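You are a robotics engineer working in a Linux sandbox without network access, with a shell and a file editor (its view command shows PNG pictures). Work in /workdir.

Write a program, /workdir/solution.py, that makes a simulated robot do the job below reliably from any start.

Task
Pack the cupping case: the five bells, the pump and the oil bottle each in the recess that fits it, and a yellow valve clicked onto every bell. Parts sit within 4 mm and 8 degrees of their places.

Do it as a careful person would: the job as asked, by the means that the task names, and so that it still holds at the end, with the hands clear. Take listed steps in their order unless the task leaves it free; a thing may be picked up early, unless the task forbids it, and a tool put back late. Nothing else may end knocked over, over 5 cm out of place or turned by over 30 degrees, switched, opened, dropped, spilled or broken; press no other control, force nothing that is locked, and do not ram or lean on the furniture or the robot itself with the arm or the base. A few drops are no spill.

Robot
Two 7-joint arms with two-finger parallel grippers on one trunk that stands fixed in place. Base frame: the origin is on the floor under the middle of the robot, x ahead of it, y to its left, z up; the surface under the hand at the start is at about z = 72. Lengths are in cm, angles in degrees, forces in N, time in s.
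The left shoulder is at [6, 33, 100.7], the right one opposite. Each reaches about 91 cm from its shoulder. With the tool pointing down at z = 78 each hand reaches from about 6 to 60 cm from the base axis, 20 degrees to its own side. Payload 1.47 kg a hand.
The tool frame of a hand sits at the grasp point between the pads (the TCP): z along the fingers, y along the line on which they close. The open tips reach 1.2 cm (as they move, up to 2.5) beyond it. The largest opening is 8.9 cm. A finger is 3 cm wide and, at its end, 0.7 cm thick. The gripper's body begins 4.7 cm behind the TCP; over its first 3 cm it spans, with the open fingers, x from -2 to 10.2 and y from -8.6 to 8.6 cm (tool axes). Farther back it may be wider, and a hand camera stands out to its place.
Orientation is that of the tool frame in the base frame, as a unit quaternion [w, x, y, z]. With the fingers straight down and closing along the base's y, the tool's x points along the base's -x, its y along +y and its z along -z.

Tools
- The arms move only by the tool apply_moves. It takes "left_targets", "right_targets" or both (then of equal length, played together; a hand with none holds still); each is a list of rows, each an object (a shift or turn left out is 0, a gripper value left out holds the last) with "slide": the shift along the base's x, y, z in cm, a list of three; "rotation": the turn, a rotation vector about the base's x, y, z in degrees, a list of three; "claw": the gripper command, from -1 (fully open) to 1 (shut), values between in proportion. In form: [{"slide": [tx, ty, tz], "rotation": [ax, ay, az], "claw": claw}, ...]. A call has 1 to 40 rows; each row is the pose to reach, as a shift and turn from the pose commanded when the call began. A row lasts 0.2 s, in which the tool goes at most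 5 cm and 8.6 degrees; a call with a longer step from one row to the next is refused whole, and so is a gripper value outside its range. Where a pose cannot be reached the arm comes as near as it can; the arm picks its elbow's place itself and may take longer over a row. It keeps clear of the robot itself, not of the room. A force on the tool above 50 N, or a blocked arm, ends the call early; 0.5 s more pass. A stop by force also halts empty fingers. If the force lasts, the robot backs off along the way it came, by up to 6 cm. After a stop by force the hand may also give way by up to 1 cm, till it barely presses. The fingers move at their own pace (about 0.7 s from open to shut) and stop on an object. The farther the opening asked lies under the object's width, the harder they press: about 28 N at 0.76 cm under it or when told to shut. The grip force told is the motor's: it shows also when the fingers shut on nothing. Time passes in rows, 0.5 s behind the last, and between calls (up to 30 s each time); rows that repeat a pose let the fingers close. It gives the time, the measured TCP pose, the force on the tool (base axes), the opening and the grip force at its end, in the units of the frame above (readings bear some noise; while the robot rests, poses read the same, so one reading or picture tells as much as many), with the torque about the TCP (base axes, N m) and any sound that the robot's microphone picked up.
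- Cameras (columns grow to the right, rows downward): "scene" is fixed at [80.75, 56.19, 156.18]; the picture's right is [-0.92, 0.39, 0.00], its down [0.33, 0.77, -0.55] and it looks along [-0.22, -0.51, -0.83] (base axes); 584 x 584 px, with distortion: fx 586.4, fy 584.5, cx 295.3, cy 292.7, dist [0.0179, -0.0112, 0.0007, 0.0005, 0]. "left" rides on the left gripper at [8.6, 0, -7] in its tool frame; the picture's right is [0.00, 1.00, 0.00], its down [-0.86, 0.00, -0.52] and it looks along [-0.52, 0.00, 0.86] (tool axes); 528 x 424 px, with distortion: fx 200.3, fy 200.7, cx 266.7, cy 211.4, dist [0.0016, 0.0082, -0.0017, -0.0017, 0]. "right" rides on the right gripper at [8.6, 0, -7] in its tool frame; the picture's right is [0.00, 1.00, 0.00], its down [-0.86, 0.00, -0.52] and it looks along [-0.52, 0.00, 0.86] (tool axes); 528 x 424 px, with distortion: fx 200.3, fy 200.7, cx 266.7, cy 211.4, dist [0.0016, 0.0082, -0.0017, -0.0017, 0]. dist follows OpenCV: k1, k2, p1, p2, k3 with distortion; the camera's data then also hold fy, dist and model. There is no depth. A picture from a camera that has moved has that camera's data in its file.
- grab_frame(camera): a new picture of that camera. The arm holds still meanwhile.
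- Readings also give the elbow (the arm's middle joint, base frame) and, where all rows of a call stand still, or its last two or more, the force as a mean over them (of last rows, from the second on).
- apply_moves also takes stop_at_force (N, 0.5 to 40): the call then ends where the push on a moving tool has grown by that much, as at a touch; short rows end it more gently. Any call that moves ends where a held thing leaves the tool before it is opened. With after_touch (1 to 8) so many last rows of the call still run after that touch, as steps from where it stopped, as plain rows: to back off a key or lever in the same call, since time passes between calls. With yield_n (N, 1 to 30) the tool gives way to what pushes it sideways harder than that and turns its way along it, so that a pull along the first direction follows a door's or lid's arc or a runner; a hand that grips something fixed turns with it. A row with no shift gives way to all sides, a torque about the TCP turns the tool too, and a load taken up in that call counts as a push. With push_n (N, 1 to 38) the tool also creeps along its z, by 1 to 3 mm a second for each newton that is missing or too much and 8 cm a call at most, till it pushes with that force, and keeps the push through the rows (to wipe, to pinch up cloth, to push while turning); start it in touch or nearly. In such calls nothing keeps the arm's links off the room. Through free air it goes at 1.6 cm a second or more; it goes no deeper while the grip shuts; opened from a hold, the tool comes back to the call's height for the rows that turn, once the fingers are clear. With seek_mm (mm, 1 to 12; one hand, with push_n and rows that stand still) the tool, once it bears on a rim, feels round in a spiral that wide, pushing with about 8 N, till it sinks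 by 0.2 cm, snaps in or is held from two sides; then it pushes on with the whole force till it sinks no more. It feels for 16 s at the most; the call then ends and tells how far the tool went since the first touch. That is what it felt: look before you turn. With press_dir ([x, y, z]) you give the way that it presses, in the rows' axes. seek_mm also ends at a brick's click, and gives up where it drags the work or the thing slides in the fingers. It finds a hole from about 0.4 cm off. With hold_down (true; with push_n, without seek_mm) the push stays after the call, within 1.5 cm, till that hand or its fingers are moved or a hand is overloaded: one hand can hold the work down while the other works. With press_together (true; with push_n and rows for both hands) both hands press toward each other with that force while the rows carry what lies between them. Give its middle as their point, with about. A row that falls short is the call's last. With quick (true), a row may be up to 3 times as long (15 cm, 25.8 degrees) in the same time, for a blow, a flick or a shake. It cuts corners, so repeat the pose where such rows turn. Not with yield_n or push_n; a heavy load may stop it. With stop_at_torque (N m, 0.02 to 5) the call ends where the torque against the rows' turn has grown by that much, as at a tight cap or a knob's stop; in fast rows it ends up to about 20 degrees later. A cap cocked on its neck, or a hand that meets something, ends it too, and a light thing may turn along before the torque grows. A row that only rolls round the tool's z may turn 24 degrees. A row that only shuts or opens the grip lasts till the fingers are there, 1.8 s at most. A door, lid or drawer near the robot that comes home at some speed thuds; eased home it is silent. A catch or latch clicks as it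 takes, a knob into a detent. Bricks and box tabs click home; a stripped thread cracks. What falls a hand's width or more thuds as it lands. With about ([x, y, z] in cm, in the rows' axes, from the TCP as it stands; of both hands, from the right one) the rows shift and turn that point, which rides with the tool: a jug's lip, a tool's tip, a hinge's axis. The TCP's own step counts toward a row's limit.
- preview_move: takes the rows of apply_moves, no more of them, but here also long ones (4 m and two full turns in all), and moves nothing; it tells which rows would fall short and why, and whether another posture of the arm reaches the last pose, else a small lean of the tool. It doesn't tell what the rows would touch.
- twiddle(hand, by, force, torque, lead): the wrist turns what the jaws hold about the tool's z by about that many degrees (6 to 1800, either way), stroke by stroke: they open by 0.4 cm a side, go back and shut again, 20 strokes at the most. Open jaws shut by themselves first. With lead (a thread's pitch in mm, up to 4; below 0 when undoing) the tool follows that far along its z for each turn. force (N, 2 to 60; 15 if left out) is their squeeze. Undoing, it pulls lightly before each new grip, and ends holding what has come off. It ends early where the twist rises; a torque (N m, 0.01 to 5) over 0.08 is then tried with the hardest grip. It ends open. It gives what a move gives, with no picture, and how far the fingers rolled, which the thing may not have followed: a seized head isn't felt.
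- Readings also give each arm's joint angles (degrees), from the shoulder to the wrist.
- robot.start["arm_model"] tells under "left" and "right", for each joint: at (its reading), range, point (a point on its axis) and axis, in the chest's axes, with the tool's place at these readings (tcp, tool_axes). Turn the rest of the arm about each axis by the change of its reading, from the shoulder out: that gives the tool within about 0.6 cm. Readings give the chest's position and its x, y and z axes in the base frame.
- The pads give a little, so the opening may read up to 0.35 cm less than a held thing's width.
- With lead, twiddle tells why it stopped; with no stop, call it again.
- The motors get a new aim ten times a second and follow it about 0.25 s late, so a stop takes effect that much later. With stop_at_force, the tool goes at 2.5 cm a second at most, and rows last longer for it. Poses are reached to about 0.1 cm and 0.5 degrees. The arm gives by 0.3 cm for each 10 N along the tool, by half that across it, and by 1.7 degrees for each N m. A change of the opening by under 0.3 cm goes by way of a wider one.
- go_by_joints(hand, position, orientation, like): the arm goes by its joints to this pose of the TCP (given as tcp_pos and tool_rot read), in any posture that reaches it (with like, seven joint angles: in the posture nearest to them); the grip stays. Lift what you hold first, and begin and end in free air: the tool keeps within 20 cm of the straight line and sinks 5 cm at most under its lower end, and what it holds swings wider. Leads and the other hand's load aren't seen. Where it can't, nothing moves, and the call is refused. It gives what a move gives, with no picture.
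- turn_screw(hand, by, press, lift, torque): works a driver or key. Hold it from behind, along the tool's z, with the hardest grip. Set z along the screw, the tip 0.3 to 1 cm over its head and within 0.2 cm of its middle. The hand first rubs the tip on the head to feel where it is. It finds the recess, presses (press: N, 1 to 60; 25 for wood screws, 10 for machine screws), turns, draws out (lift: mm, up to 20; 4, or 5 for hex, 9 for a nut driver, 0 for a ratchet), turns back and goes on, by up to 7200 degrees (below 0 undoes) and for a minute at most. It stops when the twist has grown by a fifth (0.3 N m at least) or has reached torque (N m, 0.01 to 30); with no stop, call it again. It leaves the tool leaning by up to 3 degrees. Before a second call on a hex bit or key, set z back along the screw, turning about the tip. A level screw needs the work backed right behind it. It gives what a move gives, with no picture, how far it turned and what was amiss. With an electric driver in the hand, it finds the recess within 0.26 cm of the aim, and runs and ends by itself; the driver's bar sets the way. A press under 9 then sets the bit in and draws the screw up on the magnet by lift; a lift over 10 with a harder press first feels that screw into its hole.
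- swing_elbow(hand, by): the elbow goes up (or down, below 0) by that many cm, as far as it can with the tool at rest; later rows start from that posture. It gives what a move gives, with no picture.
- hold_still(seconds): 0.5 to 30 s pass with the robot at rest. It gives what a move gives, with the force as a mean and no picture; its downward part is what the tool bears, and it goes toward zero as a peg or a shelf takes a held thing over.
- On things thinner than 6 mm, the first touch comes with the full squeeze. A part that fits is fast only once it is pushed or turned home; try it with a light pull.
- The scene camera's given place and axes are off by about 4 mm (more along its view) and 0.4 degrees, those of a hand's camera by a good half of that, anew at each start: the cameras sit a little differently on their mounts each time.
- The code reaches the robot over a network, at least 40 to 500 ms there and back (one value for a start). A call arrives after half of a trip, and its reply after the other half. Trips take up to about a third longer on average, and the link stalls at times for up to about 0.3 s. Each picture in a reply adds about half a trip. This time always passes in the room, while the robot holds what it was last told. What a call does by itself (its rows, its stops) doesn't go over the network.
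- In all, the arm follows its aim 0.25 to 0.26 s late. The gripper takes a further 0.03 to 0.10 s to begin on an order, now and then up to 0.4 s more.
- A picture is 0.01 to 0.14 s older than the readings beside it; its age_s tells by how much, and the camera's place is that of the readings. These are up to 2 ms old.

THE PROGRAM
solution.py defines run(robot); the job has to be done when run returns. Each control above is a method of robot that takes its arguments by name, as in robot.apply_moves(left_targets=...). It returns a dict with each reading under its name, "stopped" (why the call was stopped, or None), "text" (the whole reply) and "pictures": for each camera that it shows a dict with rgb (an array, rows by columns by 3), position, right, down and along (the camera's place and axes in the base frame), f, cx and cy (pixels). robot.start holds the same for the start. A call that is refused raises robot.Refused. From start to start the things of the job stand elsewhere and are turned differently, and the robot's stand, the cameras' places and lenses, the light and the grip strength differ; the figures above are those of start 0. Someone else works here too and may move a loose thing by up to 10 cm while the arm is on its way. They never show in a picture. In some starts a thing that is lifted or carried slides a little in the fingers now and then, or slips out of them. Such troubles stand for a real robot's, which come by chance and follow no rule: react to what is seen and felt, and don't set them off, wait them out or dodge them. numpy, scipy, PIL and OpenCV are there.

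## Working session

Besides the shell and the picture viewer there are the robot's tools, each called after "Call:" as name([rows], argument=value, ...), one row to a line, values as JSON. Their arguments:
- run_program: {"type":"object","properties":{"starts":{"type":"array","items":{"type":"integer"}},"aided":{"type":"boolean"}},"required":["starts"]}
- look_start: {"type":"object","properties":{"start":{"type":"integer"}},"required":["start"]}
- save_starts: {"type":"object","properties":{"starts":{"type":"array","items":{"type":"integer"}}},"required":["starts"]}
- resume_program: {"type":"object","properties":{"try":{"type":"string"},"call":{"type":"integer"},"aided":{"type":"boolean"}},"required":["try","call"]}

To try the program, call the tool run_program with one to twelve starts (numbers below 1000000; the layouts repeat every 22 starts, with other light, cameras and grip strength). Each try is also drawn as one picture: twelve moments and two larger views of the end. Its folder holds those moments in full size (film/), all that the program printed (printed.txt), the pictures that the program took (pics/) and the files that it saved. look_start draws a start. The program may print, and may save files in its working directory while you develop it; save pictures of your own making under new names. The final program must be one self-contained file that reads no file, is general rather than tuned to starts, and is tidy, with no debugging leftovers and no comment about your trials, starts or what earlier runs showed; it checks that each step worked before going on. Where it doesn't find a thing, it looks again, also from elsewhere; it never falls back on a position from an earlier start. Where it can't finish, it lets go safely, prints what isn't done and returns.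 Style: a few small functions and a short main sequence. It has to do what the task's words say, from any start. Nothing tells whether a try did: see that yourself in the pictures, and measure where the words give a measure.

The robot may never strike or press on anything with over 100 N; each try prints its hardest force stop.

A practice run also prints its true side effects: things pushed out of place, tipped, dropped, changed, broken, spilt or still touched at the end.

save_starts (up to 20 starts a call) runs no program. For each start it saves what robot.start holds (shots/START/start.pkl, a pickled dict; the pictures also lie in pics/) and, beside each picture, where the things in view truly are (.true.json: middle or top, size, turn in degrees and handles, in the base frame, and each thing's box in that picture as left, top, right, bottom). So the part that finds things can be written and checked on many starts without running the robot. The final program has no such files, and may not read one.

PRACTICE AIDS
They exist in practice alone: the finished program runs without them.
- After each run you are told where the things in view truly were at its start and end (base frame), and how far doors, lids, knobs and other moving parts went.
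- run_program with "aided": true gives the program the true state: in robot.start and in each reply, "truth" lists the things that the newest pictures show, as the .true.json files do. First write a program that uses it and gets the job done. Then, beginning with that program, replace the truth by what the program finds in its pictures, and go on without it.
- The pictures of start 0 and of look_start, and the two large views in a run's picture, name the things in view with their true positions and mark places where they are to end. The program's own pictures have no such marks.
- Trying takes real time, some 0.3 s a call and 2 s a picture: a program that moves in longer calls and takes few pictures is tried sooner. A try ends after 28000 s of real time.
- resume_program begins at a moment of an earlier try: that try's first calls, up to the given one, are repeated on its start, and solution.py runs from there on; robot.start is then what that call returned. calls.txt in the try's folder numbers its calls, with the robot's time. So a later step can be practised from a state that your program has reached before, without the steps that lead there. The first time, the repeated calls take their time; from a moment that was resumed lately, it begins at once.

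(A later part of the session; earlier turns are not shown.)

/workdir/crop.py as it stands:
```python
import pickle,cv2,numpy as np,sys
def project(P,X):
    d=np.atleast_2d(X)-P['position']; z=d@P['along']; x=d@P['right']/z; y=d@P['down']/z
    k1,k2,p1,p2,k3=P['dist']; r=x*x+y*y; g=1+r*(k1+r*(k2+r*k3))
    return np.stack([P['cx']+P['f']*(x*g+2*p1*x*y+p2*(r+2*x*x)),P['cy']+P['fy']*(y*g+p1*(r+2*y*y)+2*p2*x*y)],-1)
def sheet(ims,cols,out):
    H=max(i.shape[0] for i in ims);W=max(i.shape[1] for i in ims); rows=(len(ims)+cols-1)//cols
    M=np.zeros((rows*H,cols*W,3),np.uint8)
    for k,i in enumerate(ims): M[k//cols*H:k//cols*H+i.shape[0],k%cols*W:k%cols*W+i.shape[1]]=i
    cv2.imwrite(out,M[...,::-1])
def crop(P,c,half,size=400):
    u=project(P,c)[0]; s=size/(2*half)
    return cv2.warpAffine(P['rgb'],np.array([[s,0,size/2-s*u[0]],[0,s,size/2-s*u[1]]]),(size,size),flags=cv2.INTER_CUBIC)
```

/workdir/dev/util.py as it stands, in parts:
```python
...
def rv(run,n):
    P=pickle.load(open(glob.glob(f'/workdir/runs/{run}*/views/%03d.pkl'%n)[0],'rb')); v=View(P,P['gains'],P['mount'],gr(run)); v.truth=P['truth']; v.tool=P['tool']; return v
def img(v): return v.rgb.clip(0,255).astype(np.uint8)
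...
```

Call:
run_program(starts=[2,5,6,12,15,17,18,19], aided=true)

```text
start 2: the program ran to its end; ended at 706 s after 351 calls; force stops 0; side effects: none; picture: runs/011_start2/film.png
truly, at the start (base frame, cm): largest cupping bell middle [50.6, -20.8, 76.1], turned 25.0 degrees; large cupping bell middle [90.1, 10.3, 75.2], turned -135.0 degrees; medium cupping bell middle [73.5, 33.4, 76.1], turned -1.0 degrees; small cupping bell middle [36.6, -10.2, 75.2], turned 179.0 degrees; smallest cupping bell middle [49.0, -10.4, 76.1], turned -138.0 degrees; cupping pump middle [44.7, 29.4, 73.9], turned 39.0 degrees; mugwort oil bottle middle [41.4, 5.6, 73.0], turned -92.0 degrees; cupping valve middle [86.0, 1.6, 73.2], turned -135.0 degrees; cupping valve middle [46.7, 15.5, 74.1], turned -4.0 degrees; cupping valve middle [57.0, 26.4, 74.1], turned 12.0 degrees; cupping valve middle [69.9, -13.3, 74.1], turned -54.0 degrees; cupping valve middle [78.9, -13.6, 74.1], turned 92.0 degrees; green t-shirt middle [58.9, -36.0, 74.6]; cupping work board middle [63.5, 6.0, 72.4], turned -90.0 degrees; cupping case middle [67.5, 6.0, 74.2], turned -90.0 degrees
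truly, at the end (base frame, cm): largest cupping bell middle [71.7, 14.9, 77.3], turned 53.0 degrees; large cupping bell middle [72.4, 5.4, 77.3], turned -135.0 degrees; medium cupping bell middle [72.5, -3.5, 77.3], turned -33.0 degrees; small cupping bell middle [64.6, 16.0, 77.3], turned -144.0 degrees; smallest cupping bell middle [65.4, 9.0, 77.3], turned -144.0 degrees; cupping pump middle [60.4, 5.4, 75.3], turned -90.0 degrees; mugwort oil bottle middle [65.8, -4.1, 77.3], turned 90.0 degrees; cupping valve middle [72.5, -3.5, 80.7], turned -105.0 degrees; cupping valve middle [72.4, 5.4, 80.7], turned -9.0 degrees; cupping valve middle [71.7, 14.9, 80.7], turned 8.0 degrees; cupping valve middle [65.4, 9.0, 80.6], turned -90.0 degrees; cupping valve middle [64.6, 16.0, 80.6], turned 120.0 degrees; green t-shirt middle [58.9, -36.0, 74.6]; yellow t-shirt middle [59.6, 50.4, 75.0]
truly, parts that move: spare pegs drawer slides from 0 (shut) to 90 (open) mm: 0 at the start, 0 to 0 on the way, 0 at the end; rubber bands drawer slides from 0 (shut) to 90 (open) mm: 0 at the start, 0 to 0 on the way, 0 at the end; odds and ends drawer slides from 0 (shut) to 90 (open) mm: 0 at the start, 0 to 0 on the way, 0 at the end
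The case is packed.
pictures 61 calls 351 robot 706 s real 1200 s

start 5: the program ran to its end; ended at 716 s after 329 calls; force stops 0; side effects: none; picture: runs/011_start5/film.png
truly, at the start (base frame, cm): largest cupping bell middle [72.9, -14.1, 76.1], turned -55.0 degrees; large cupping bell middle [74.6, 36.7, 75.8], turned 158.0 degrees; medium cupping bell middle [85.8, 34.6, 75.2], turned 97.0 degrees; small cupping bell middle [65.7, -22.2, 76.1], turned 109.0 degrees; smallest cupping bell middle [47.3, 6.1, 76.1], turned -20.0 degrees; cupping pump middle [45.3, 20.3, 74.0], turned 32.0 degrees; mugwort oil bottle middle [59.6, 30.8, 76.1], turned -43.0 degrees; cupping valve middle [40.9, -7.7, 73.2], turned 133.0 degrees; cupping valve middle [83.0, 2.3, 73.2], turned -133.0 degrees; cupping valve middle [68.3, 30.4, 74.1], turned 137.0 degrees; cupping valve middle [55.6, -11.9, 74.1], turned 12.0 degrees; cupping valve middle [63.4, -14.2, 74.1], turned -25.0 degrees; green t-shirt middle [58.9, -36.0, 74.6]; cupping work board middle [63.5, 6.0, 72.4], turned -90.0 degrees; cupping case middle [67.5, 6.0, 74.2], turned -90.0 degrees
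truly, at the end (base frame, cm): largest cupping bell middle [71.8, 14.9, 77.3], turned -31.0 degrees; large cupping bell middle [72.3, 5.5, 77.3], turned 47.0 degrees; medium cupping bell middle [72.4, -3.5, 77.3], turned 67.0 degrees; small cupping bell middle [64.5, 16.0, 77.3], turned -159.0 degrees; smallest cupping bell middle [65.3, 9.2, 77.3], turned -33.0 degrees; cupping pump middle [60.3, 5.5, 75.4], turned -90.0 degrees; mugwort oil bottle middle [65.8, -3.9, 77.3], turned -90.0 degrees; cupping valve middle [71.8, 14.9, 80.7], turned 155.0 degrees; cupping valve middle [72.4, -3.5, 80.7], turned -110.0 degrees; cupping valve middle [64.5, 16.0, 80.6], turned 121.0 degrees; cupping valve middle [65.3, 9.2, 80.6], turned -1.0 degrees; cupping valve middle [72.4, 5.5, 80.7], turned -17.0 degrees; green t-shirt middle [58.9, -36.0, 74.6]; yellow t-shirt middle [59.6, 50.4, 75.0]
truly, parts that move: flat batteries drawer slides from 0 (shut) to 90 (open) mm: 0 at the start, 0 to 0 on the way, 0 at the end; spare pegs drawer slides from 0 (shut) to 90 (open) mm: 0 at the start, 0 to 0 on the way, 0 at the end; rubber bands drawer slides from 0 (shut) to 90 (open) mm: 0 at the start, 0 to 0 on the way, 0 at the end; odds and ends drawer slides from 0 (shut) to 90 (open) mm: 0 at the start, 0 to 0 on the way, 0 at the end
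The case is packed.
pictures 61 calls 329 robot 716 s real 1242 s

start 6: the program ran to its end; ended at 920 s after 438 calls; force stops 0; side effects: none; picture: runs/011_start6/film.png
truly, at the start (base frame, cm): largest cupping bell middle [48.7, -29.7, 76.1], turned 119.0 degrees; large cupping bell middle [52.1, 22.7, 76.1], turned 159.0 degrees; medium cupping bell middle [72.0, 17.6, 76.1], turned 167.0 degrees; small cupping bell middle [48.4, -9.5, 76.1], turned 179.0 degrees; smallest cupping bell middle [85.6, -26.5, 73.4], turned -91.0 degrees; cupping pump middle [43.8, 10.4, 73.9], turned 15.0 degrees; mugwort oil bottle middle [54.5, 15.8, 76.1], turned -77.0 degrees; cupping valve middle [63.7, -25.7, 74.1], turned -134.0 degrees; cupping valve middle [55.1, -25.0, 74.1], turned 96.0 degrees; cupping valve middle [64.9, -31.7, 74.1], turned -66.0 degrees; cupping valve middle [61.1, -35.6, 73.0], turned 167.0 degrees; cupping valve middle [40.3, -3.1, 73.2], turned 11.0 degrees; green t-shirt middle [58.9, -46.0, 74.6]; cupping work board middle [63.5, -4.0, 72.4], turned -90.0 degrees; cupping case middle [67.5, -4.0, 74.2], turned -90.0 degrees
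truly, at the end (base frame, cm): largest cupping bell middle [71.9, 5.1, 77.3], turned 150.0 degrees; large cupping bell middle [72.3, -4.4, 77.3], turned 132.0 degrees; medium cupping bell middle [72.4, -13.3, 77.3], turned 153.0 degrees; small cupping bell middle [64.4, 6.1, 77.3], turned -173.0 degrees; smallest cupping bell middle [65.2, -1.0, 77.3], turned -31.0 degrees; cupping pump middle [60.4, -4.4, 75.3], turned -90.0 degrees; mugwort oil bottle middle [65.8, -13.9, 77.3], turned -90.0 degrees; cupping valve middle [71.9, 5.1, 80.7], turned -108.0 degrees; cupping valve middle [72.3, -4.4, 80.7], turned 107.0 degrees; cupping valve middle [72.4, -13.3, 80.6], turned -4.0 degrees; cupping valve middle [65.2, -1.0, 80.6], turned -101.0 degrees; cupping valve middle [64.4, 6.1, 80.6], turned 7.0 degrees; yellow t-shirt middle [59.6, 40.4, 75.0]; green t-shirt middle [59.0, -45.8, 74.3]
Looking again: the fingers did not close on the oil bottle.
The case is packed.
pictures 81 calls 438 robot 920 s real 1595 s

start 12: the program ran to its end; ended at 690 s after 355 calls; force stops 0; side effects: none; picture: runs/011_start12/film.png
truly, at the start (base frame, cm): largest cupping bell middle [77.3, -14.7, 76.1], turned -123.0 degrees; large cupping bell middle [77.0, 38.9, 76.1], turned -55.0 degrees; medium cupping bell middle [42.5, 25.0, 75.2], turned -167.0 degrees; small cupping bell middle [61.5, -10.6, 76.1], turned 6.0 degrees; smallest cupping bell middle [58.2, -17.9, 76.1], turned -177.0 degrees; cupping pump middle [63.9, 35.2, 74.1], turned -11.0 degrees; mugwort oil bottle middle [43.2, 16.1, 75.2], turned -113.0 degrees; cupping valve middle [85.4, 28.7, 74.1], turned -134.0 degrees; cupping valve middle [72.3, -6.6, 74.1], turned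 -94.0 degrees; cupping valve middle [43.3, -1.0, 73.2], turned 65.0 degrees; cupping valve middle [48.9, 6.8, 72.9], turned 15.0 degrees; cupping valve middle [48.4, -5.8, 73.2], turned 27.0 degrees; green t-shirt middle [63.9, -31.0, 74.6]; cupping work board middle [68.5, 11.0, 72.4], turned -90.0 degrees; cupping case middle [72.5, 11.0, 74.2], turned -90.0 degrees
truly, at the end (base frame, cm): largest cupping bell middle [76.8, 19.9, 77.3], turned -110.0 degrees; large cupping bell middle [77.4, 10.4, 77.3], turned -74.0 degrees; medium cupping bell middle [77.3, 1.5, 77.3], turned 164.0 degrees; small cupping bell middle [69.6, 20.9, 77.3], turned 37.0 degrees; smallest cupping bell middle [70.4, 13.9, 77.3], turned -119.0 degrees; cupping pump middle [65.4, 10.5, 75.3], turned -90.0 degrees; mugwort oil bottle middle [70.8, 1.0, 77.3], turned -90.0 degrees; cupping valve middle [77.3, 1.5, 80.7], turned -165.0 degrees; cupping valve middle [69.6, 20.9, 80.6], turned -127.0 degrees; cupping valve middle [77.4, 10.4, 80.7], turned 95.0 degrees; cupping valve middle [70.4, 13.9, 80.6], turned 45.0 degrees; cupping valve middle [76.8, 19.9, 80.7], turned 56.0 degrees; green t-shirt middle [63.9, -31.0, 74.6]; yellow t-shirt middle [64.6, 55.4, 75.0]
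The case is packed.
pictures 64 calls 355 robot 690 s real 1172 s

start 15: the program ran to its end; ended at 816 s after 371 calls; force stops 0; side effects: none; picture: runs/011_start15/film.png
truly, at the start (base frame, cm): largest cupping bell middle [84.5, 1.9, 75.2], turned 117.0 degrees; large cupping bell middle [59.9, 28.8, 76.1], turned -114.0 degrees; medium cupping bell middle [86.6, 13.3, 75.2], turned -33.0 degrees; small cupping bell middle [41.1, -5.1, 73.8], turned 86.0 degrees; smallest cupping bell middle [54.8, -16.0, 76.1], turned 92.0 degrees; cupping pump middle [43.0, 24.1, 73.8], turned -39.0 degrees; mugwort oil bottle middle [41.9, 7.2, 73.0], turned -94.0 degrees; cupping valve middle [68.9, 31.1, 74.1], turned 156.0 degrees; cupping valve middle [72.7, 32.2, 74.1], turned 101.0 degrees; cupping valve middle [43.0, -17.4, 73.2], turned 106.0 degrees; cupping valve middle [53.4, 10.5, 74.1], turned -44.0 degrees; cupping valve middle [40.1, 2.2, 73.2], turned 68.0 degrees; green t-shirt middle [58.9, -36.0, 74.6]; cupping work board middle [63.5, 6.0, 72.4], turned -90.0 degrees; cupping case middle [67.5, 6.0, 74.2], turned -90.0 degrees
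truly, at the end (base frame, cm): largest cupping bell middle [71.8, 15.1, 77.3], turned 136.0 degrees; large cupping bell middle [72.3, 5.5, 77.3], turned -145.0 degrees; medium cupping bell middle [72.3, -3.4, 77.3], turned -31.0 degrees; small cupping bell middle [64.5, 15.9, 77.3], turned -52.0 degrees; smallest cupping bell middle [65.4, 9.1, 77.3], turned 111.0 degrees; cupping pump middle [60.4, 5.5, 75.3], turned -89.0 degrees; mugwort oil bottle middle [65.8, -4.0, 77.3], turned 90.0 degrees; cupping valve middle [64.5, 15.9, 80.6], turned 140.0 degrees; cupping valve middle [72.3, 5.5, 80.7], turned 72.0 degrees; cupping valve middle [65.4, 9.1, 80.6], turned 100.0 degrees; cupping valve middle [71.8, 15.1, 80.7], turned -72.0 degrees; cupping valve middle [72.3, -3.4, 80.7], turned 55.0 degrees; green t-shirt middle [58.9, -36.0, 74.6]; yellow t-shirt middle [59.6, 50.4, 75.0]
truly, parts that move: flat batteries drawer slides from 0 (shut) to 90 (open) mm: 0 at the start, 0 to 0 on the way, 0 at the end; spare pegs drawer slides from 0 (shut) to 90 (open) mm: 0 at the start, 0 to 0 on the way, 0 at the end; rubber bands drawer slides from 0 (shut) to 90 (open) mm: 0 at the start, 0 to 0 on the way, 0 at the end; odds and ends drawer slides from 0 (shut) to 90 (open) mm: 0 at the start, 0 to 0 on the way, 0 at the end
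Looking again: the 5.8 cm bell is not where it was.
The case is packed.
pictures 74 calls 371 robot 816 s real 1282 s

start 17: the program ran to its end; ended at 853 s after 401 calls; force stops 0; side effects: none; picture: runs/011_start17/film.png
truly, at the start (base frame, cm): largest cupping bell middle [73.0, -18.2, 76.1], turned -165.0 degrees; large cupping bell middle [73.0, 24.6, 76.1], turned -95.0 degrees; medium cupping bell middle [87.3, 31.0, 74.1], turned 28.0 degrees; small cupping bell middle [63.8, -19.5, 76.1], turned -19.0 degrees; smallest cupping bell middle [50.8, 3.4, 76.1], turned 66.0 degrees; cupping pump middle [51.5, 20.5, 74.1], turned -84.0 degrees; mugwort oil bottle middle [60.8, 23.1, 76.1], turned -136.0 degrees; cupping valve middle [37.6, 10.3, 73.2], turned -55.0 degrees; cupping valve middle [41.4, 16.1, 73.2], turned -118.0 degrees; cupping valve middle [54.0, 7.9, 74.1], turned -94.0 degrees; cupping valve middle [47.8, -4.2, 74.1], turned 134.0 degrees; cupping valve middle [45.2, 3.1, 73.2], turned 118.0 degrees; green t-shirt middle [58.9, -41.0, 74.6]; cupping work board middle [63.5, 1.0, 72.4], turned -90.0 degrees; cupping case middle [67.5, 1.0, 74.2], turned -90.0 degrees; yellow t-shirt middle [59.6, 45.4, 75.0]
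truly, at the end (base frame, cm): largest cupping bell middle [71.8, 10.0, 77.3], turned 158.0 degrees; large cupping bell middle [72.3, 0.5, 77.3], turned -131.0 degrees; medium cupping bell middle [72.4, -8.5, 77.3], turned 138.0 degrees; small cupping bell middle [64.6, 11.1, 77.3], turned -4.0 degrees; smallest cupping bell middle [65.3, 4.0, 77.3], turned 64.0 degrees; cupping pump middle [60.4, 0.5, 75.3], turned -90.0 degrees; mugwort oil bottle middle [65.7, -9.0, 77.3], turned -90.0 degrees; cupping valve middle [72.4, -8.5, 80.7], turned -91.0 degrees; cupping valve middle [71.8, 10.0, 80.7], turned -167.0 degrees; cupping valve middle [65.3, 4.0, 80.6], turned -133.0 degrees; cupping valve middle [72.3, 0.4, 80.7], turned 150.0 degrees; cupping valve middle [64.6, 11.1, 80.6], turned 103.0 degrees; green t-shirt middle [58.9, -41.0, 74.6]; yellow t-shirt middle [59.6, 45.4, 75.0]
truly, parts that move: flat batteries drawer slides from 0 (shut) to 90 (open) mm: 0 at the start, 0 to 0 on the way, 0 at the end; spare pegs drawer slides from 0 (shut) to 90 (open) mm: 0 at the start, 0 to 0 on the way, 0 at the end; rubber bands drawer slides from 0 (shut) to 90 (open) mm: 0 at the start, 0 to 0 on the way, 0 at the end; odds and ends drawer slides from 0 (shut) to 90 (open) mm: 0 at the start, 0 to 0 on the way, 0 at the end
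Looking again: the 4.4 cm bell is not where it was.
The case is packed.
pictures 77 calls 401 robot 853 s real 1390 s

start 18: the program ran to its end; ended at 1278 s after 580 calls; force stops 0; side effects: none; picture: runs/011_start18/film.png
truly, at the start (base frame, cm): largest cupping bell middle [66.0, -24.9, 76.1], turned -133.0 degrees; large cupping bell middle [56.9, 23.2, 76.1], turned -118.0 degrees; medium cupping bell middle [78.9, 22.9, 76.1], turned 166.0 degrees; small cupping bell middle [40.8, -3.9, 73.8], turned 55.0 degrees; smallest cupping bell middle [47.3, -17.9, 76.1], turned -154.0 degrees; cupping pump middle [47.6, 14.8, 74.1], turned -89.0 degrees; mugwort oil bottle middle [76.1, 16.6, 76.1], turned -154.0 degrees; cupping valve middle [36.2, -4.2, 73.2], turned 1.0 degrees; cupping valve middle [66.7, -35.5, 72.9], turned -146.0 degrees; cupping valve middle [43.5, -7.4, 72.9], turned 87.0 degrees; cupping valve middle [83.4, 4.4, 72.9], turned 96.0 degrees; cupping valve middle [39.0, -12.6, 73.2], turned 97.0 degrees; yellow t-shirt middle [59.6, 40.4, 75.0]; cupping work board middle [63.5, -4.0, 72.4], turned -90.0 degrees; cupping case middle [67.5, -4.0, 74.2], turned -90.0 degrees
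truly, at the end (base frame, cm): largest cupping bell middle [71.7, 4.9, 77.3], turned -108.0 degrees; large cupping bell middle [72.3, -4.4, 77.3], turned -132.0 degrees; medium cupping bell middle [72.3, -13.4, 77.3], turned -165.0 degrees; small cupping bell middle [64.6, 6.1, 77.3], turned -1.0 degrees; smallest cupping bell middle [65.3, -0.9, 77.3], turned -126.0 degrees; cupping pump middle [60.4, -4.5, 75.3], turned -90.0 degrees; mugwort oil bottle middle [65.7, -14.0, 77.3], turned -91.0 degrees; cupping valve middle [72.3, -4.4, 80.7], turned 5.0 degrees; cupping valve middle [64.6, 6.1, 80.6], turned 104.0 degrees; cupping valve middle [72.3, -13.4, 80.6], turned 169.0 degrees; cupping valve middle [83.4, 4.4, 72.9], turned 96.0 degrees; cupping valve middle [71.7, 4.9, 80.7], turned 127.0 degrees; yellow t-shirt middle [59.6, 40.4, 75.0]; green t-shirt middle [59.0, -45.7, 74.3]
truly, parts that move: flat batteries drawer slides from 0 (shut) to 90 (open) mm: 0 at the start, 0 to 0 on the way, 0 at the end; spare pegs drawer slides from 0 (shut) to 90 (open) mm: 0 at the start, 0 to 0 on the way, 0 at the end; odds and ends drawer slides from 0 (shut) to 90 (open) mm: 0 at the start, 0 to 0 on the way, 0 at the end; rubber bands drawer slides from 0 (shut) to 90 (open) mm: 0 at the start, 0 to 0 on the way, 0 at the end
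Looking again: the left hand fell short.
Looking again: the valve is not where it was.
Not done: valve onto the 3.0 cm bell
pictures 137 calls 580 robot 1278 s real 2268 s

start 19: the program ran to its end; ended at 693 s after 358 calls; force stops 0; side effects: none; picture: runs/011_start19/film.png
truly, at the start (base frame, cm): largest cupping bell middle [88.6, 8.0, 75.2], turned -97.0 degrees; large cupping bell middle [49.5, 30.4, 76.1], turned 46.0 degrees; medium cupping bell middle [73.3, 33.2, 76.1], turned 134.0 degrees; small cupping bell middle [52.2, -18.9, 76.1], turned -165.0 degrees; smallest cupping bell middle [85.0, -11.6, 73.4], turned -91.0 degrees; cupping pump middle [43.8, 19.5, 73.9], turned 171.0 degrees; mugwort oil bottle middle [58.0, 24.5, 76.1], turned -53.0 degrees; cupping valve middle [47.0, -21.7, 74.1], turned -121.0 degrees; cupping valve middle [44.8, -13.8, 72.9], turned 86.0 degrees; cupping valve middle [64.9, -15.0, 74.1], turned -75.0 degrees; cupping valve middle [40.6, 6.7, 73.2], turned -128.0 degrees; cupping valve middle [57.4, -17.5, 74.1], turned 96.0 degrees; green t-shirt middle [58.9, -36.0, 74.6]; cupping work board middle [63.5, 6.0, 72.4], turned -90.0 degrees; cupping case middle [67.5, 6.0, 74.2], turned -90.0 degrees
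truly, at the end (base frame, cm): largest cupping bell middle [71.7, 15.0, 77.3], turned -96.0 degrees; large cupping bell middle [72.4, 5.4, 77.3], turned 2.0 degrees; medium cupping bell middle [72.4, -3.5, 77.3], turned 105.0 degrees; small cupping bell middle [64.6, 16.0, 77.3], turned -122.0 degrees; smallest cupping bell middle [65.4, 9.0, 77.3], turned -150.0 degrees; cupping pump middle [60.4, 5.6, 75.3], turned -90.0 degrees; mugwort oil bottle middle [65.8, -4.1, 77.3], turned -90.0 degrees; cupping valve middle [71.7, 15.0, 80.7], turned -87.0 degrees; cupping valve middle [65.4, 9.0, 80.6], turned -117.0 degrees; cupping valve middle [64.6, 16.0, 80.6], turned -54.0 degrees; cupping valve middle [72.4, -3.4, 80.6], turned -146.0 degrees; cupping valve middle [72.4, 5.4, 80.7], turned 107.0 degrees; green t-shirt middle [58.9, -36.0, 74.6]; yellow t-shirt middle [59.6, 50.4, 75.0]
truly, parts that move: flat batteries drawer slides from 0 (shut) to 90 (open) mm: 0 at the start, 0 to 0 on the way, 0 at the end; spare pegs drawer slides from 0 (shut) to 90 (open) mm: 0 at the start, 0 to 0 on the way, 0 at the end; rubber bands drawer slides from 0 (shut) to 90 (open) mm: 0 at the start, 0 to 0 on the way, 0 at the end; odds and ends drawer slides from 0 (shut) to 90 (open) mm: 0 at the start, 0 to 0 on the way, 0 at the end
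The case is packed.
pictures 64 calls 358 robot 693 s real 1154 s
```

```bash
cd /workdir; grep -n "PLAN\|PRINT\|preview\|SURVEY\|seen" runs/011_start18/log.txt | cut -c1-200 | tail -62; tail -3 /tmp/mem.txt; sort -n /tmp/mem.txt | tail -1
```

```text
48:PLAN 5.8 cm bell [ 65.97 -24.88  76.08] t0  right w 5.7 [ 65.8 -24.9 77.1] ti  25 ro  0 tw  -2 re 42 -> [ 71.5   4.9 78.3] ti  24 ro  0 tw   0 re 57 5.8 cm bell into its recess
51:  seen 5.8 cm bell [ 65.96 -24.79  76.1 ] t0 ERR [-0.04  0.11  0.  ] true t0 y-133.0 s0.89
78:PLAN 5.1 cm bell [56.85 23.24 76.08] t0  right w 5.0 [ 56.7  23.1 77.2] ti  24 ro  0 tw   0 re 57 -> [ 72.0  -4.5 78.4] ti  24 ro  0 tw   6 re 53 5.1 cm bell into its recess
82:  seen 5.1 cm bell [56.83 23.29 76.08] t0 ERR [-0.07  0.09 -0.02] true t0 y-118.0 s0.83
108:PLAN 4.4 cm bell [78.84 23.   76.07] t0  left w 4.300000000000001 [ 78.5  23.5 77.4] ti  39 ro  0 tw -53 re 57 -> [ 71.7 -13.0 78.6] ti  40 ro  0 tw   4 re 56 4.4 cm bell into its recess
111:  seen 4.4 cm bell [78.88 22.99 76.08] t1 ERR [-0.02  0.09 -0.02] true t0 y166.0 s0.86
134:PLAN 3.7 cm bell [40.79 -3.79 73.72] t91  right w 3.6 [ 40.2  -3.5 75.4] ti -21 ro  1 tw 107 re 35 -> [ 62.9   5.6 77.9] ti  69 ro  0 tw -19 re 42 3.7 cm bell into its recess
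138:  seen 3.7 cm bell [40.83 -3.77 73.79] t91 ERR [ 0.03  0.13 -0.01] true t91 y55.0 s0.80
162:PLAN 3.0 cm bell [ 47.29 -17.86  76.07] t0  left w 2.9 [ 47.5 -18.2 77.4] ti  20 ro  0 tw  -6 re 49 -> [ 65.5  -1.1 78.6] ti  20 ro  0 tw   0 re 52 3.0 cm bell into its recess
165:  seen 3.0 cm bell [ 47.26 -17.81  76.08] t0 ERR [-0.04  0.09 -0.02] true t0 y-154.0 s0.79
192:PLAN pump [47.59 14.86 74.18] t1  right w 2.5 [ 47.6  14.9 76.2] ti   0 ro  0 tw  42 re 56 -> [ 60.3  -4.4 78.1] ti   0 ro  0 tw  62 re 53 pump into its recess
195:  seen pump [47.59 14.89 74.13] t1 ERR [-0.01  0.09  0.03] true t0 y-89.0 s0.88
229:PLAN oil bottle [76.02 16.7  76.1 ] t0  left w 2.7 [ 75.9  16.9 77.9] ti  35 ro  0 tw -49 re 55 -> [ 65.5 -13.9 79.1] ti  35 ro  0 tw  38 re 57 oil bottle into its recess
232:  seen oil bottle [76.09 16.71 76.1 ] t0 ERR [-0.01  0.11  0.  ] true t0 y-154.0 s0.79
248:PRINT Looking again: the left hand fell short.
279:SURVEY case [67.48 -3.87 75.45] [0.   0.   0.05] [array([ 0.16,  0.21,  0.1 , -0.16,  0.06, -0.09]), array([ 0.28,  0.07, -0.04,  0.04, -0.16, -0.04])] real 743
293:PLAN oil bottle [75.95 16.91 76.1 ] t0  left w 2.7 [ 75.9  17.1 77.9] ti  34 ro  0 tw -48 re 55 -> [ 65.5 -13.9 79.1] ti  34 ro  0 tw  38 re 57 oil bottle into its recess
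296:  seen oil bottle [75.95 16.8  76.11] t0 ERR [-0.05 -0.    0.01] true t0 y-154.0 s0.79
323:PLAN valve [ 39.02 -12.56  73.25] t0  left w 1.9 [ 39.1 -12.7 75.2] ti  14 ro  0 tw  -4 re 42 -> [ 71.8   5.0 82.6] ti  15 ro  0 tw  -6 re 57 valve onto the 5.8 cm bell
326:  seen valve [ 38.99 -12.57  73.25] t0 ERR [-0.01  0.03  0.05] true t0 y97.0 s0.56
352:PLAN valve [36.2  -4.09 73.25] t0  right w 1.9 [ 36.4  -4.0 75.2] ti  14 ro  0 tw -15 re 28 -> [ 72.4  -4.2 82.6] ti  15 ro  0 tw   6 re 58 valve onto the 5.1 cm bell
355:  seen valve [36.14 -4.1  73.25] t0 ERR [-0.06  0.1   0.05] true t0 y1.0 s0.59
383:PLAN valve [83.43  4.48 72.9 ] t90  NONE
384:PLAN valve [43.54 -7.34 72.9 ] t90  right w 1.9 [ 42.3  -7.3 74.8] ti  60 ro  0 tw -35 re 25 -> [ 71.0 -12.0 82.0] ti -29 ro  0 tw 117 re 56 valve onto the 4.4 cm bell
387:  seen valve [43.51 -7.3  72.9 ] t90 ERR [0.01 0.1  0.  ] true t90 y87.0 s0.70
418:PLAN valve [83.43  4.48 72.9 ] t90  NONE
419:PLAN valve [ 66.69 -35.32  72.9 ] t126  right w 1.9 [ 66.7 -34.9 75.6] ti  18 ro  0 tw -90 re 53 -> [ 42.0  -1.9 74.9] ti  54 ro  0 tw  49 re 32 STAGE
422:PRINT Looking again: the valve is not where it was.
452:SURVEY case [67.5  -3.87 75.45] [ 0.   -0.    0.06] [array([ 0.13,  0.23,  0.15, -0.11,  0.13, -0.08]), array([ 0.28,  0.09, -0.05,  0.06, -0.15, -0.05])] real 1239
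466:PLAN valve [83.41  4.48 72.9 ] t90  NONE
467:PLAN valve [ 66.66 -35.42  72.9 ] t126  right w 1.9 [ 66.8 -34.8 75.6] ti  23 ro  0 tw-104 re 56 -> [ 42.0  -2.1 74.7] ti  59 ro  0 tw  49 re 32 STAGE
470:  seen valve [ 66.7  -35.34  72.9 ] t126 ERR [ 0.    0.16 -0.  ] true t126 y-146.0 s0.52
471:    preview right hand would fall short: row 8, 9 (row 8: joint 7 at its end (1 is at the shoulder); short by 1.5 cm and 62.0 degrees; another posture of the arm reaches the last pose)
472:    preview right hand would fall short: row 8, 9 (row 8: joint 7 at its end (1 is at the shoulder); short by 1.5 cm and 66.0 degrees; another posture of the arm reaches the last pose)
473:    preview right hand would fall short: row 9, 10 (row 9: joint 7 at its end (1 is at the shoulder); short by 1.9 cm and 71.0 degrees; another posture of the arm reaches the last pose)
474:    preview right hand would fall short: row 9, 10 (row 9: joint 7 at its end (1 is at the shoulder); short by 2.1 cm and 73.0 degrees; another posture of the arm reaches the last pose)
475:    preview right hand would fall short: row 8, 9 (row 8: joint 7 at its end (1 is at the shoulder); short by 1.6 cm and 69.0 degrees; another posture of the arm reaches the last pose)
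476:    preview right hand would fall short: row 8, 9, 10 (row 8: joint 7 at its end (1 is at the shoulder); short by 1.7 cm and 70.0 degrees; another posture of the arm reaches the last pose)
477:    preview right hand would fall short: row 9, 10 (row 9: joint 7 at its end (1 is at the shoulder); short by 1.3 cm and 61.0 degrees; another posture of the arm reaches the last pose)
478:    preview right hand would fall short: row 6, 7, 8, 9, 10, 11, 12 (row 6: the arm is stretched; short by 0.3 cm and 116.0 degrees; another posture of the arm reaches the last pose)
479:    preview right hand would fall short: row 5, 6, 7, 8, 9 (row 5: the arm is stretched; short by 0.4 cm and 103.0 degrees; another posture of the arm reaches the last pose)
480:    preview right hand would fall short: row 8, 9 (row 8: joint 7 at its end (1 is at the shoulder); short by 2.5 cm and 77.0 degrees; another posture of the arm reaches the last pose)
481:    preview right hand would fall short: row 6, 7, 8, 9, 10 (row 6: the arm is stretched; short by 0.3 cm and 116.0 degrees; another posture of the arm reaches the last pose)
482:    preview right hand would fall short: row 9, 10 (row 9: joint 7 at its end (1 is at the shoulder); short by 2.4 cm and 76.0 degrees; another posture of the arm reaches the last pose)
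483:PLAN valve [ 66.7  -35.34  72.9 ] t126  right w 1.9 [ 66.6 -34.7 75.6] ti  24 ro  0 tw -83 re 52 -> [ 40.5   1.5 74.7] ti  59 ro  0 tw -89 re 47 STAGE
487:  seen valve [ 66.64 -35.43  72.89] t126 ERR [-0.06  0.07 -0.01] true t126 y-146.0 s0.44
488:PLAN valve [ 66.64 -35.43  72.89] t126  right w 1.9 [ 66.7 -34.8 75.6] ti  24 ro  0 tw -92 re 54 -> [ 42.0  -2.1 74.7] ti  59 ro  0 tw  49 re 32 STAGE
492:  seen valve [ 66.66 -35.58  72.9 ] t126 ERR [-0.04 -0.08 -0.  ] true t126 y-146.0 s0.53
513:  seen valve [41.9   0.11 72.9 ] t90 ERR [-0.    0.11  0.  ] true t90 y-1.0 s0.74
518:PLAN valve [41.9   0.11 72.9 ] t90  left w 1.9 [ 41.9   1.2 74.7] ti  60 ro  0 tw -50 re 33 -> [ 65.0   7.8 81.8] ti -29 ro  0 tw  98 re 56 valve onto the 3.7 cm bell
521:  seen valve [41.96  0.15 72.9 ] t90 ERR [0.06 0.15 0.  ] true t90 y-1.0 s0.71
552:PLAN valve [83.41  4.48 72.9 ] t90  NONE
580:SURVEY case [67.51 -3.88 75.45] [ 0.   -0.    0.04] [array([ 0.09,  0.25,  0.14, -0.02,  0.21, -0.07]), array([ 0.22,  0.05, -0.06,  0.  , -0.03,  0.01])] real 1701
594:PLAN valve [83.43  4.47 72.9 ] t90  NONE
623:SURVEY case [67.5  -3.87 75.45] [ 0.   -0.    0.05] [array([ 0.11,  0.22,  0.14, -0.12,  0.17, -0.07]), array([ 0.3 ,  0.1 , -0.05,  0.12, -0.18, -0.09])] real 1839
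637:PLAN valve [83.42  4.47 72.9 ] t90  NONE
668:SURVEY case [67.5  -3.88 75.45] [-0.   -0.   -0.02] [array([ 0.12,  0.18,  0.12, -0.17,  0.14,  0.02]), array([ 0.27,  0.08, -0.04,  0.03, -0.16,  0.01])] real 1986
682:PLAN valve [83.4   4.38 72.9 ] t90  NONE
710:SURVEY case [67.48 -3.86 75.45] [0.   0.   0.03] [array([ 0.14,  0.25,  0.15, -0.1 ,  0.14, -0.06]), array([ 0.28,  0.13, -0.03,  0.11, -0.18, -0.05])] real 2120
724:PLAN valve [83.36  4.46 72.9 ] t90  NONE
754:SURVEY case [67.49 -3.86 75.45] [ 0.   -0.    0.02] [array([ 0.12,  0.25,  0.15, -0.07,  0.16, -0.02]), array([ 0.24,  0.09, -0.06,  0.06, -0.1 , -0.07])] real 2268
768:PRINT Not done: valve onto the 3.0 cm bell
372
421
384
1994
```

```bash
cd /workdir; for s in 6 15 17; do echo == $s; grep -n -B9 -A2 "PRINT Look" runs/011_start$s/log.txt | cut -c1-200; done; echo; grep -n -B5 "fell short" runs/011_start18/log.txt | cut -c1-220; grep -c seek_mm runs/011*/log.txt
```

```text
== 6
258-  seen oil bottle [54.62 15.77 76.11] t0 ERR [ 0.12 -0.03  0.01] true t0 y-77.0 s0.46
259-      #211 444s r ap 1 0.14414414414414412  -> [54.47 15.58 83.9 ] F [-0.2, -0.6, -0.4] w 3.77 0.1   
260-      #212 445s r ap 5 [ 0.25 -0.02 -1.05] {'stop_at_force': 5} -> [54.76 15.78 82.87] F [0.7, -0.2, 1.1] w 3.77 0.0   
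261-      #213 446s r ap 3 [-0.03 -0.15 -0.01] {'stop_at_force': 5} -> [54.75 15.45 82.85] F [-0.3, 0.0, 0.1] w 3.77 0.0   
262-      #214 450s r ap 14 [-0.04  0.11 -4.95] {'stop_at_force': 5} -> [54.67 15.62 77.89] F [0.4, -0.4, -0.2] w 3.77 0.1 [  53   54  -22   74   51   58 -101]  
263-      #215 452s r ap 1 0.6621621621621621  -> [54.68 15.61 77.89] F [0.3, 0.0, -0.4] w 2.09 21.6   
264-      #216 453s r ap 1 0.28153153153153165  -> [54.67 15.61 77.89] F [-0.7, -0.1, 0.1] w 3.22 0.0   
265-      #217 455s r ap 6 [0.02 0.01 6.  ]  -> [54.71 15.57 83.88] F [-0.2, 0.2, 0.0] w 3.22 0.1   
266-      #218 456s r ap 1 -1.0  -> [54.69 15.6  83.88] F [-0.1, 0.3, 0.5] w 8.9 0.0   
267:PRINT Looking again: the fingers did not close on the oil bottle.
268-      #219 458s r ap 3 [0.   0.   1.56]  -> [54.75 15.56 85.43] F [-0.4, 0.5, 0.1] w 8.9 0.1   
269-      #220 463s r ap 23 [-14.75 -55.56  14.57]  -> [ 39.89 -39.96 100.01] F [0.0, 0.5, 0.3] w 8.9 0.1 [ 32 -43 -36 143 -27  65  11]  
== 15
42-    valve [72.67 32.18 74.23] t2 ERR [-0.03 -0.02  0.13] true t0 y101.0 s0.74
43-    valve [68.86 31.12 74.15] t0 ERR [-0.04  0.02  0.05] true t0 y156.0 s0.69
44-    pump [42.95 24.09 73.77] t7 ERR [-0.05 -0.01 -0.03] true t6 y-39.0 s0.69
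45-    valve [53.34 10.53 74.15] t0 ERR [-0.06  0.03  0.05] true t0 y-44.0 s0.61
46-    oil bottle [41.82  7.22 73.  ] t90 ERR [-0.08  0.02 -0.  ] true t90 y-94.0 s0.58
47-   left: ['5.8 cm bell into its recess', '5.1 cm bell into its recess', '4.4 cm bell into its recess', '3.7 cm bell into its recess', '3.0 cm bell into its recess', 'pump into its recess', 'oil bot
48-PLAN 5.8 cm bell [84.46  1.93 75.18] t0  left w 5.7 [ 83.8   2.1 76.3] ti  45 ro  0 tw   6 re 59 -> [ 71.0  15.1 78.4] ti  45 ro  0 tw   0 re 42 5.8 cm bell into its recess
49-      #35 100s l ap 23 [ 43.86 -37.92 -17.45]  -> [83.85  1.95 82.62] F [0.7, 0.5, -0.3] w 8.89 0.0 [ 21  65   0  60 -22  11  25]  
50-    picture 14
51:PRINT Looking again: the 5.8 cm bell is not where it was.
52-      #37 103s l ap 4 [0. 0. 3.]  -> [83.78  2.06 85.64] F [0.5, 0.2, -0.1] w 8.89 0.1   
53-      #38 108s l ap 23 [-43.78  37.94  14.36]  -> [ 39.95  40.07 100.02] F [-1.0, 0.2, 0.6] w 8.89 0.0 [-20 -34   6 144   7  60 -18]  
== 17
127-    picture 22
128-  seen 4.4 cm bell [ 38.91 -11.68  74.14] t91 ERR [ 0.01  0.02 -0.06] true t91 y83.0 s0.83
129-      #102 229s l ap 4 [0.   0.   4.31]  -> [ 36.42 -12.01  85.61] F [1.0, -0.2, 0.5] w 8.88 0.0   
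130-      #103 234s l ap 21 [ 3.58 52.01 14.39]  -> [ 40.08  39.86 100.02] F [-0.4, -0.1, -0.4] w 8.88 0.0 [ 46 -51 -45 142 -37  72  20]  
131-      #104 236s l ap 3 [0. 0. 0.]  -> [ 40.07  39.84 100.02] F [-1.0, 0.4, 0.0] w 8.88 0.0   
132-      #105 237s l go 1 0  -> [40.   40.01 99.96] F [0.7, -0.4, -1.0] w 8.88 0.1 [ -4 -34  -8 144  -3  59 -10]  
133-PLAN 4.4 cm bell [ 38.91 -11.68  74.14] t91  right w 4.300000000000001 [ 39.9 -11.7 75.6] ti -31 ro  0 tw -31 re 43 -> [ 70.9  -8.8 78.3] ti  59 ro  0 tw  -5 re 41 4.4 cm bell into its recess
134-      #107 242s r ap 14 [ -0.19  28.44 -17.51]  -> [ 39.8  -11.59  82.43] F [1.0, 0.0, -0.5] w 8.88 0.2 [ 58  25 -36 114  25  78   8]  
135-    picture 23
136:PRINT Looking again: the 4.4 cm bell is not where it was.
137-      #109 244s r ap 4 [0.  0.  3.1]  -> [ 39.89 -11.57  85.47] F [0.1, -0.5, -0.8] w 8.88 0.1   
138-      #110 248s r ap 14 [  0.11 -28.43  14.53]  -> [ 39.96 -40.1  100.1 ] F [-0.3, 0.3, -0.4] w 8.88 0.1 [ 38 -46 -40 142 -31  68  14]  

243-      #198 390s l ap 22 [ 0.13  0.08 -8.82] {'stop_at_force': 5} -> [75.99 16.7  77.84] F [-1.2, -0.2, 1.3] w 2.74 28.1 [ 142 -101  -86   75  -84   60  -33]  
244-      #199 391s l ap 3 [0.01 0.13 0.02] {'stop_at_force': 5} -> [75.93 16.94 77.87] F [0.8, -0.7, 0.6] w 2.74 27.7   
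245-      #200 392s l ap 1 0.1351351351351352  -> [75.94 16.94 77.88] F [0.5, -0.4, 0.5] w 3.86 0.0   
246-      #201 394s l ap 6 [0.03 0.02 6.  ]  -> [76.02 16.79 83.83] F [-0.1, 0.5, -0.7] w 3.86 0.1   
247-      #202 395s l ap 1 -1.0  -> [76.02 16.79 83.81] F [-0.1, -0.5, 0.0] w 8.87 0.0   
248:PRINT Looking again: the left hand fell short.
runs/011_start12/log.txt:0
runs/011_start15/log.txt:0
runs/011_start17/log.txt:0
runs/011_start18/log.txt:0
runs/011_start19/log.txt:0
runs/011_start2/log.txt:1
runs/011_start5/log.txt:1
runs/011_start6/log.txt:0
```

```bash
cd /workdir; sed -n 233,244p runs/011_start18/log.txt | cut -c1-260; echo; grep -B5 -A4 seek_mm runs/011_start{2,5}/log.txt -h | cut -c1-330; cd dev; cat > t2.py <<'E'
from util import *
ims=[]
for run,n in (('011_start15',14),('011_start17',23)):
    v=rv(run,n); ims.append(img(v)); print([(t['name'],t.get('centre')) for t in v.truth if 'bell' in t['name']])
sheet(ims,2,'/workdir/v/m1.png')
E
python t2.py; sed -n 419,422p ../runs/011_start18/log.txt | cut -c1-200; sed -n 254,258p ../runs/011_start6/log.txt | cut -c1-200; grep "oil bottle \[" ../runs/011_start6/log.txt | cut -c1-200
```

```text
      #188 366s l ap 1 0.14414414414414412  -> [75.96 16.75 83.79] F [0.3, -0.1, 0.0] w 3.79 0.1   
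      #189 367s l ap 5 [ 0.03  0.13 -0.94] {'stop_at_force': 5} -> [76.05 17.01 82.99] F [-0.8, 0.2, 0.2] w 3.79 0.1   
      #190 368s l ap 3 [-0.05 -0.09 -0.09] {'stop_at_force': 5} -> [75.89 16.97 82.82] F [0.4, -0.3, -1.0] w 3.79 0.0   
      #191 372s l ap 14 [ 0.11 -0.09 -4.96] {'stop_at_force': 5} -> [75.98 16.75 77.82] F [0.0, 0.4, 0.1] w 3.79 0.0 [ 148  -73 -121   79  -38   36  -46]  
      #192 373s l ap 1 0.6621621621621621  -> [76.   16.77 77.86] F [0.0, -0.2, 0.7] w 2.74 27.6   
      #193 374s l ap 6 [0. 0. 3.]  -> [76.   16.78 80.98] F [-0.4, -0.1, -0.4] w 2.74 27.4   
      #194 376s l ap 4 [0.   0.   4.68]  -> [75.97 16.98 85.75] F [-0.3, -0.2, -0.5] w 2.74 27.9   
      #195 380s l ap 17 [-13.46 -30.86   0.  ]  -> [ 64.   -10.65  85.94] F [-0.7, 0.5, -0.7] w 2.74 27.9 [ 175  -84  -89   83 -116   83   74]  ['left hand out of reach, approached as far as the arm can: row 15 (row 15: joint 1 at its end (1 is at the shoulder
      #196 381s l ap 3 [0.   0.   0.73]  -> [ 64.06 -10.63  86.44] F [0.2, 0.4, -0.3] w 2.74 27.8   
      #197 385s l ap 16 [11.92 27.51  0.16]  -> [75.87 16.8  86.68] F [0.2, 0.2, 0.5] w 2.74 28.0 [142 -98 -76  76 -85  70 -30]  
      #198 390s l ap 22 [ 0.13  0.08 -8.82] {'stop_at_force': 5} -> [75.99 16.7  77.84] F [-1.2, -0.2, 1.3] w 2.74 28.1 [ 142 -101  -86   75  -84   60  -33]  
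      #199 391s l ap 3 [0.01 0.13 0.02] {'stop_at_force': 5} -> [75.93 16.94 77.87] F [0.8, -0.7, 0.6] w 2.74 27.7   

      #198 414s r ap 14 [-0.02 -0.01 -4.95] {'stop_at_force': 5} -> [63.61 -4.15 79.98] F [0.5, 0.5, -0.8] w 2.72 23.3 [  53   39  -19  113 -129   40  164]  
      #199 415s r ap 3 [0.06 0.01 0.03] {'stop_at_force': 5} -> [63.73 -4.17 80.05] F [-0.4, 0.3, 0.0] w 2.72 23.5   
      #200 416s r ap 4 [-0.03  0.04 -0.53] {'stop_at_force': 5} -> [63.64 -4.11 79.65] F [-0.4, 0.3, 2.8] w 2.72 22.2   
      #201 418s r ap 3 [ 0.04 -0.02 -0.09] {'stop_at_force': 5} -> [63.68 -4.06 79.63] F [-0.3, -0.5, 4.9] w 2.72 23.4   
      #202 419s r ap 11 [ 0.    0.   -1.64] {'stop_at_force': 3} -> [63.72 -4.05 79.64] F [0.4, 0.3, 1.5] w 2.72 23.4 [  54   40  -21  112 -129   39  164] STOP stopped in row 4 (right hand): the force on the tool changed by as muc 
      #203 424s r ap 3 [0. 0. 0.] {'push_n': 8, 'seek_mm': 5} -> [63.79 -4.07 78.26] F [0.2, 0.4, 1.0] w 2.72 23.3  STOP stopped in row 3 (right hand): it sank and bears again, or is held fro ['the right tool went since the first touch: [0.09, 0.01, -1.37]']
      #204 425s r ap 1 0.13963963963963966  -> [63.79 -4.08 78.25] F [1.0, 0.6, -0.2] w 3.82 0.0   
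      #205 427s r ap 6 [0. 0. 6.]  -> [63.83 -4.14 84.27] F [0.0, -0.5, -0.6] w 3.82 0.1   
      #206 428s r ap 1 -1.0  -> [63.87 -3.95 84.3 ] F [0.6, 0.6, -0.1] w 8.81 0.0   
    picture 34
--
  insert oil bottle [65.67 -4.04 79.24]
      #188 418s l ap 14 [ 0.06  0.01 -4.97] {'stop_at_force': 5} -> [65.71 -4.02 80.83] F [-0.5, -0.7, -0.3] w 2.7 27.9 [ 20  47  19  83 -40  40  60]  
      #189 419s l ap 3 [-0.04 -0.02 -0.44] {'stop_at_force': 5} -> [65.63 -4.06 80.57] F [1.3, -0.1, 1.8] w 2.7 27.9   
      #190 420s l ap 3 [ 0.02  0.02 -0.13] {'stop_at_force': 5} -> [65.71 -4.13 80.55] F [-1.6, 1.2, 5.3] w 2.7 27.9   
      #191 422s l ap 11 [ 0.    0.   -1.68] {'stop_at_force': 3} -> [65.67 -4.12 80.55] F [0.0, -0.1, 1.0] w 2.7 27.6 [ 20  47  19  83 -40  40  60] STOP stopped in row 4 (left hand): the force on the tool changed by as much 
      #192 428s l ap 3 [0. 0. 0.] {'push_n': 8, 'seek_mm': 5} -> [65.66 -3.83 79.21] F [0.0, 0.2, 0.6] w 2.7 28.0  STOP stopped in row 3 (left hand): it sank and bears again, or is held from ['the left tool went since the first touch: [0.01, 0.26, -1.37]']
      #193 429s l ap 1 0.14414414414414412  -> [65.67 -3.84 79.19] F [0.2, -0.1, 0.9] w 3.79 0.1   
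      #194 431s l ap 6 [-0.    0.02  6.  ]  -> [65.65 -3.88 85.23] F [0.2, 0.6, -0.3] w 3.79 0.0   
      #195 433s l ap 1 -1.0  -> [65.66 -3.88 85.21] F [1.3, 0.0, -0.6] w 8.84 0.2   
    picture 34
[('largest cupping bell', [88.4, -3.6, 75.2]), ('large cupping bell', [59.9, 28.8, 76.1]), ('medium cupping bell', [86.6, 13.3, 75.2]), ('small cupping bell', [41.1, -5.1, 73.8]), ('smallest cupping bell', [54.8, -16.0, 76.1])]
[('largest cupping bell', [71.6, 9.9, 77.3]), ('large cupping bell', [72.2, 0.4, 77.3]), ('medium cupping bell', [44.0, -7.2, 74.2]), ('small cupping bell', [63.8, -19.5, 76.1]), ('smallest cupping bell', [50.8, 3.4, 76.1])]
PLAN valve [ 66.69 -35.32  72.9 ] t126  right w 1.9 [ 66.7 -34.9 75.6] ti  18 ro  0 tw -90 re 53 -> [ 42.0  -1.9 74.9] ti  54 ro  0 tw  49 re 32 STAGE
      #335 677s r ap 19 [ 26.69   5.01 -14.9 ]  -> [ 66.79 -35.1   85.16] F [0.1, 0.4, 0.1] w 8.84 0.0 [  4  35   0  89 -22  60 108]  
    picture 57
PRINT Looking again: the valve is not where it was.
      #207 436s r ap 17 [-20.3  -28.55  14.91]  -> [ 40.06 -40.    99.93] F [0.5, -0.7, 0.1] w 8.84 0.0 [ 31 -42 -36 143 -26  64  11]  
PLAN oil bottle [54.49 15.82 76.11] t0  right w 2.7 [ 54.6  15.6 77.9] ti  24 ro  0 tw  64 re 57 -> [ 65.4 -14.0 79.1] ti  25 ro  0 tw -17 re 44 oil bottle into its recess
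      #209 442s r ap 23 [ 14.51  55.6  -16.04]  -> [54.47 15.62 83.95] F [0.4, 0.9, 0.0] w 8.84 0.1 [ 54  48 -24  75  48  61 -96]  
    picture 35
  seen oil bottle [54.62 15.77 76.11] t0 ERR [ 0.12 -0.03  0.01] true t0 y-77.0 s0.46
    oil bottle [54.49 15.82 76.11] t0 ERR [-0.01  0.02  0.01] true t0 y-77.0 s0.68
PLAN oil bottle [54.49 15.82 76.11] t0  right w 2.7 [ 54.6  15.6 77.9] ti  24 ro  0 tw  64 re 57 -> [ 65.4 -14.0 79.1] ti  25 ro  0 tw -17 re 44 oil bottle into its recess
  seen oil bottle [54.62 15.77 76.11] t0 ERR [ 0.12 -0.03  0.01] true t0 y-77.0 s0.46
    oil bottle [54.61 15.81 76.1 ] t0 ERR [0.01 0.01 0.  ] true t0 y-68.0 s0.75
PLAN oil bottle [54.61 15.81 76.1 ] t0  right w 2.7 [ 55.0  16.0 77.7] ti   9 ro  0 tw -19 re 57 -> [ 66.2 -13.9 78.9] ti   9 ro  0 tw -17 re 51 oil bottle into its recess
  seen oil bottle [54.66 15.75 76.11] t0 ERR [ 0.06 -0.05  0.01] true t0 y-68.0 s0.51
  in hand oil bottle [ 62.57 -14.05  84.08] t1 ERR [ 0.07 -0.05 -0.02] true t0 y-90.0 moved [-0.06 -0.02  0.  ] [-0.01 -1.02 -0.08] s0.73 | expected oil bottle [ 62.63 -14.07  84.1 ] t0 ERR [ 0.13 -0.
  insert oil bottle [ 66.24 -13.96  78.99]
  seated oil bottle [ 65.9  -13.92  77.35] t0 ERR [ 0.1  -0.02  0.05] true t0 y-90.0 off [ 0.14  0.02 -0.  ] s0.60
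    oil bottle [ 65.83 -13.87  77.3 ] t0 ERR [ 0.03  0.03 -0.  ] true t0 y-90.0 s0.67
```

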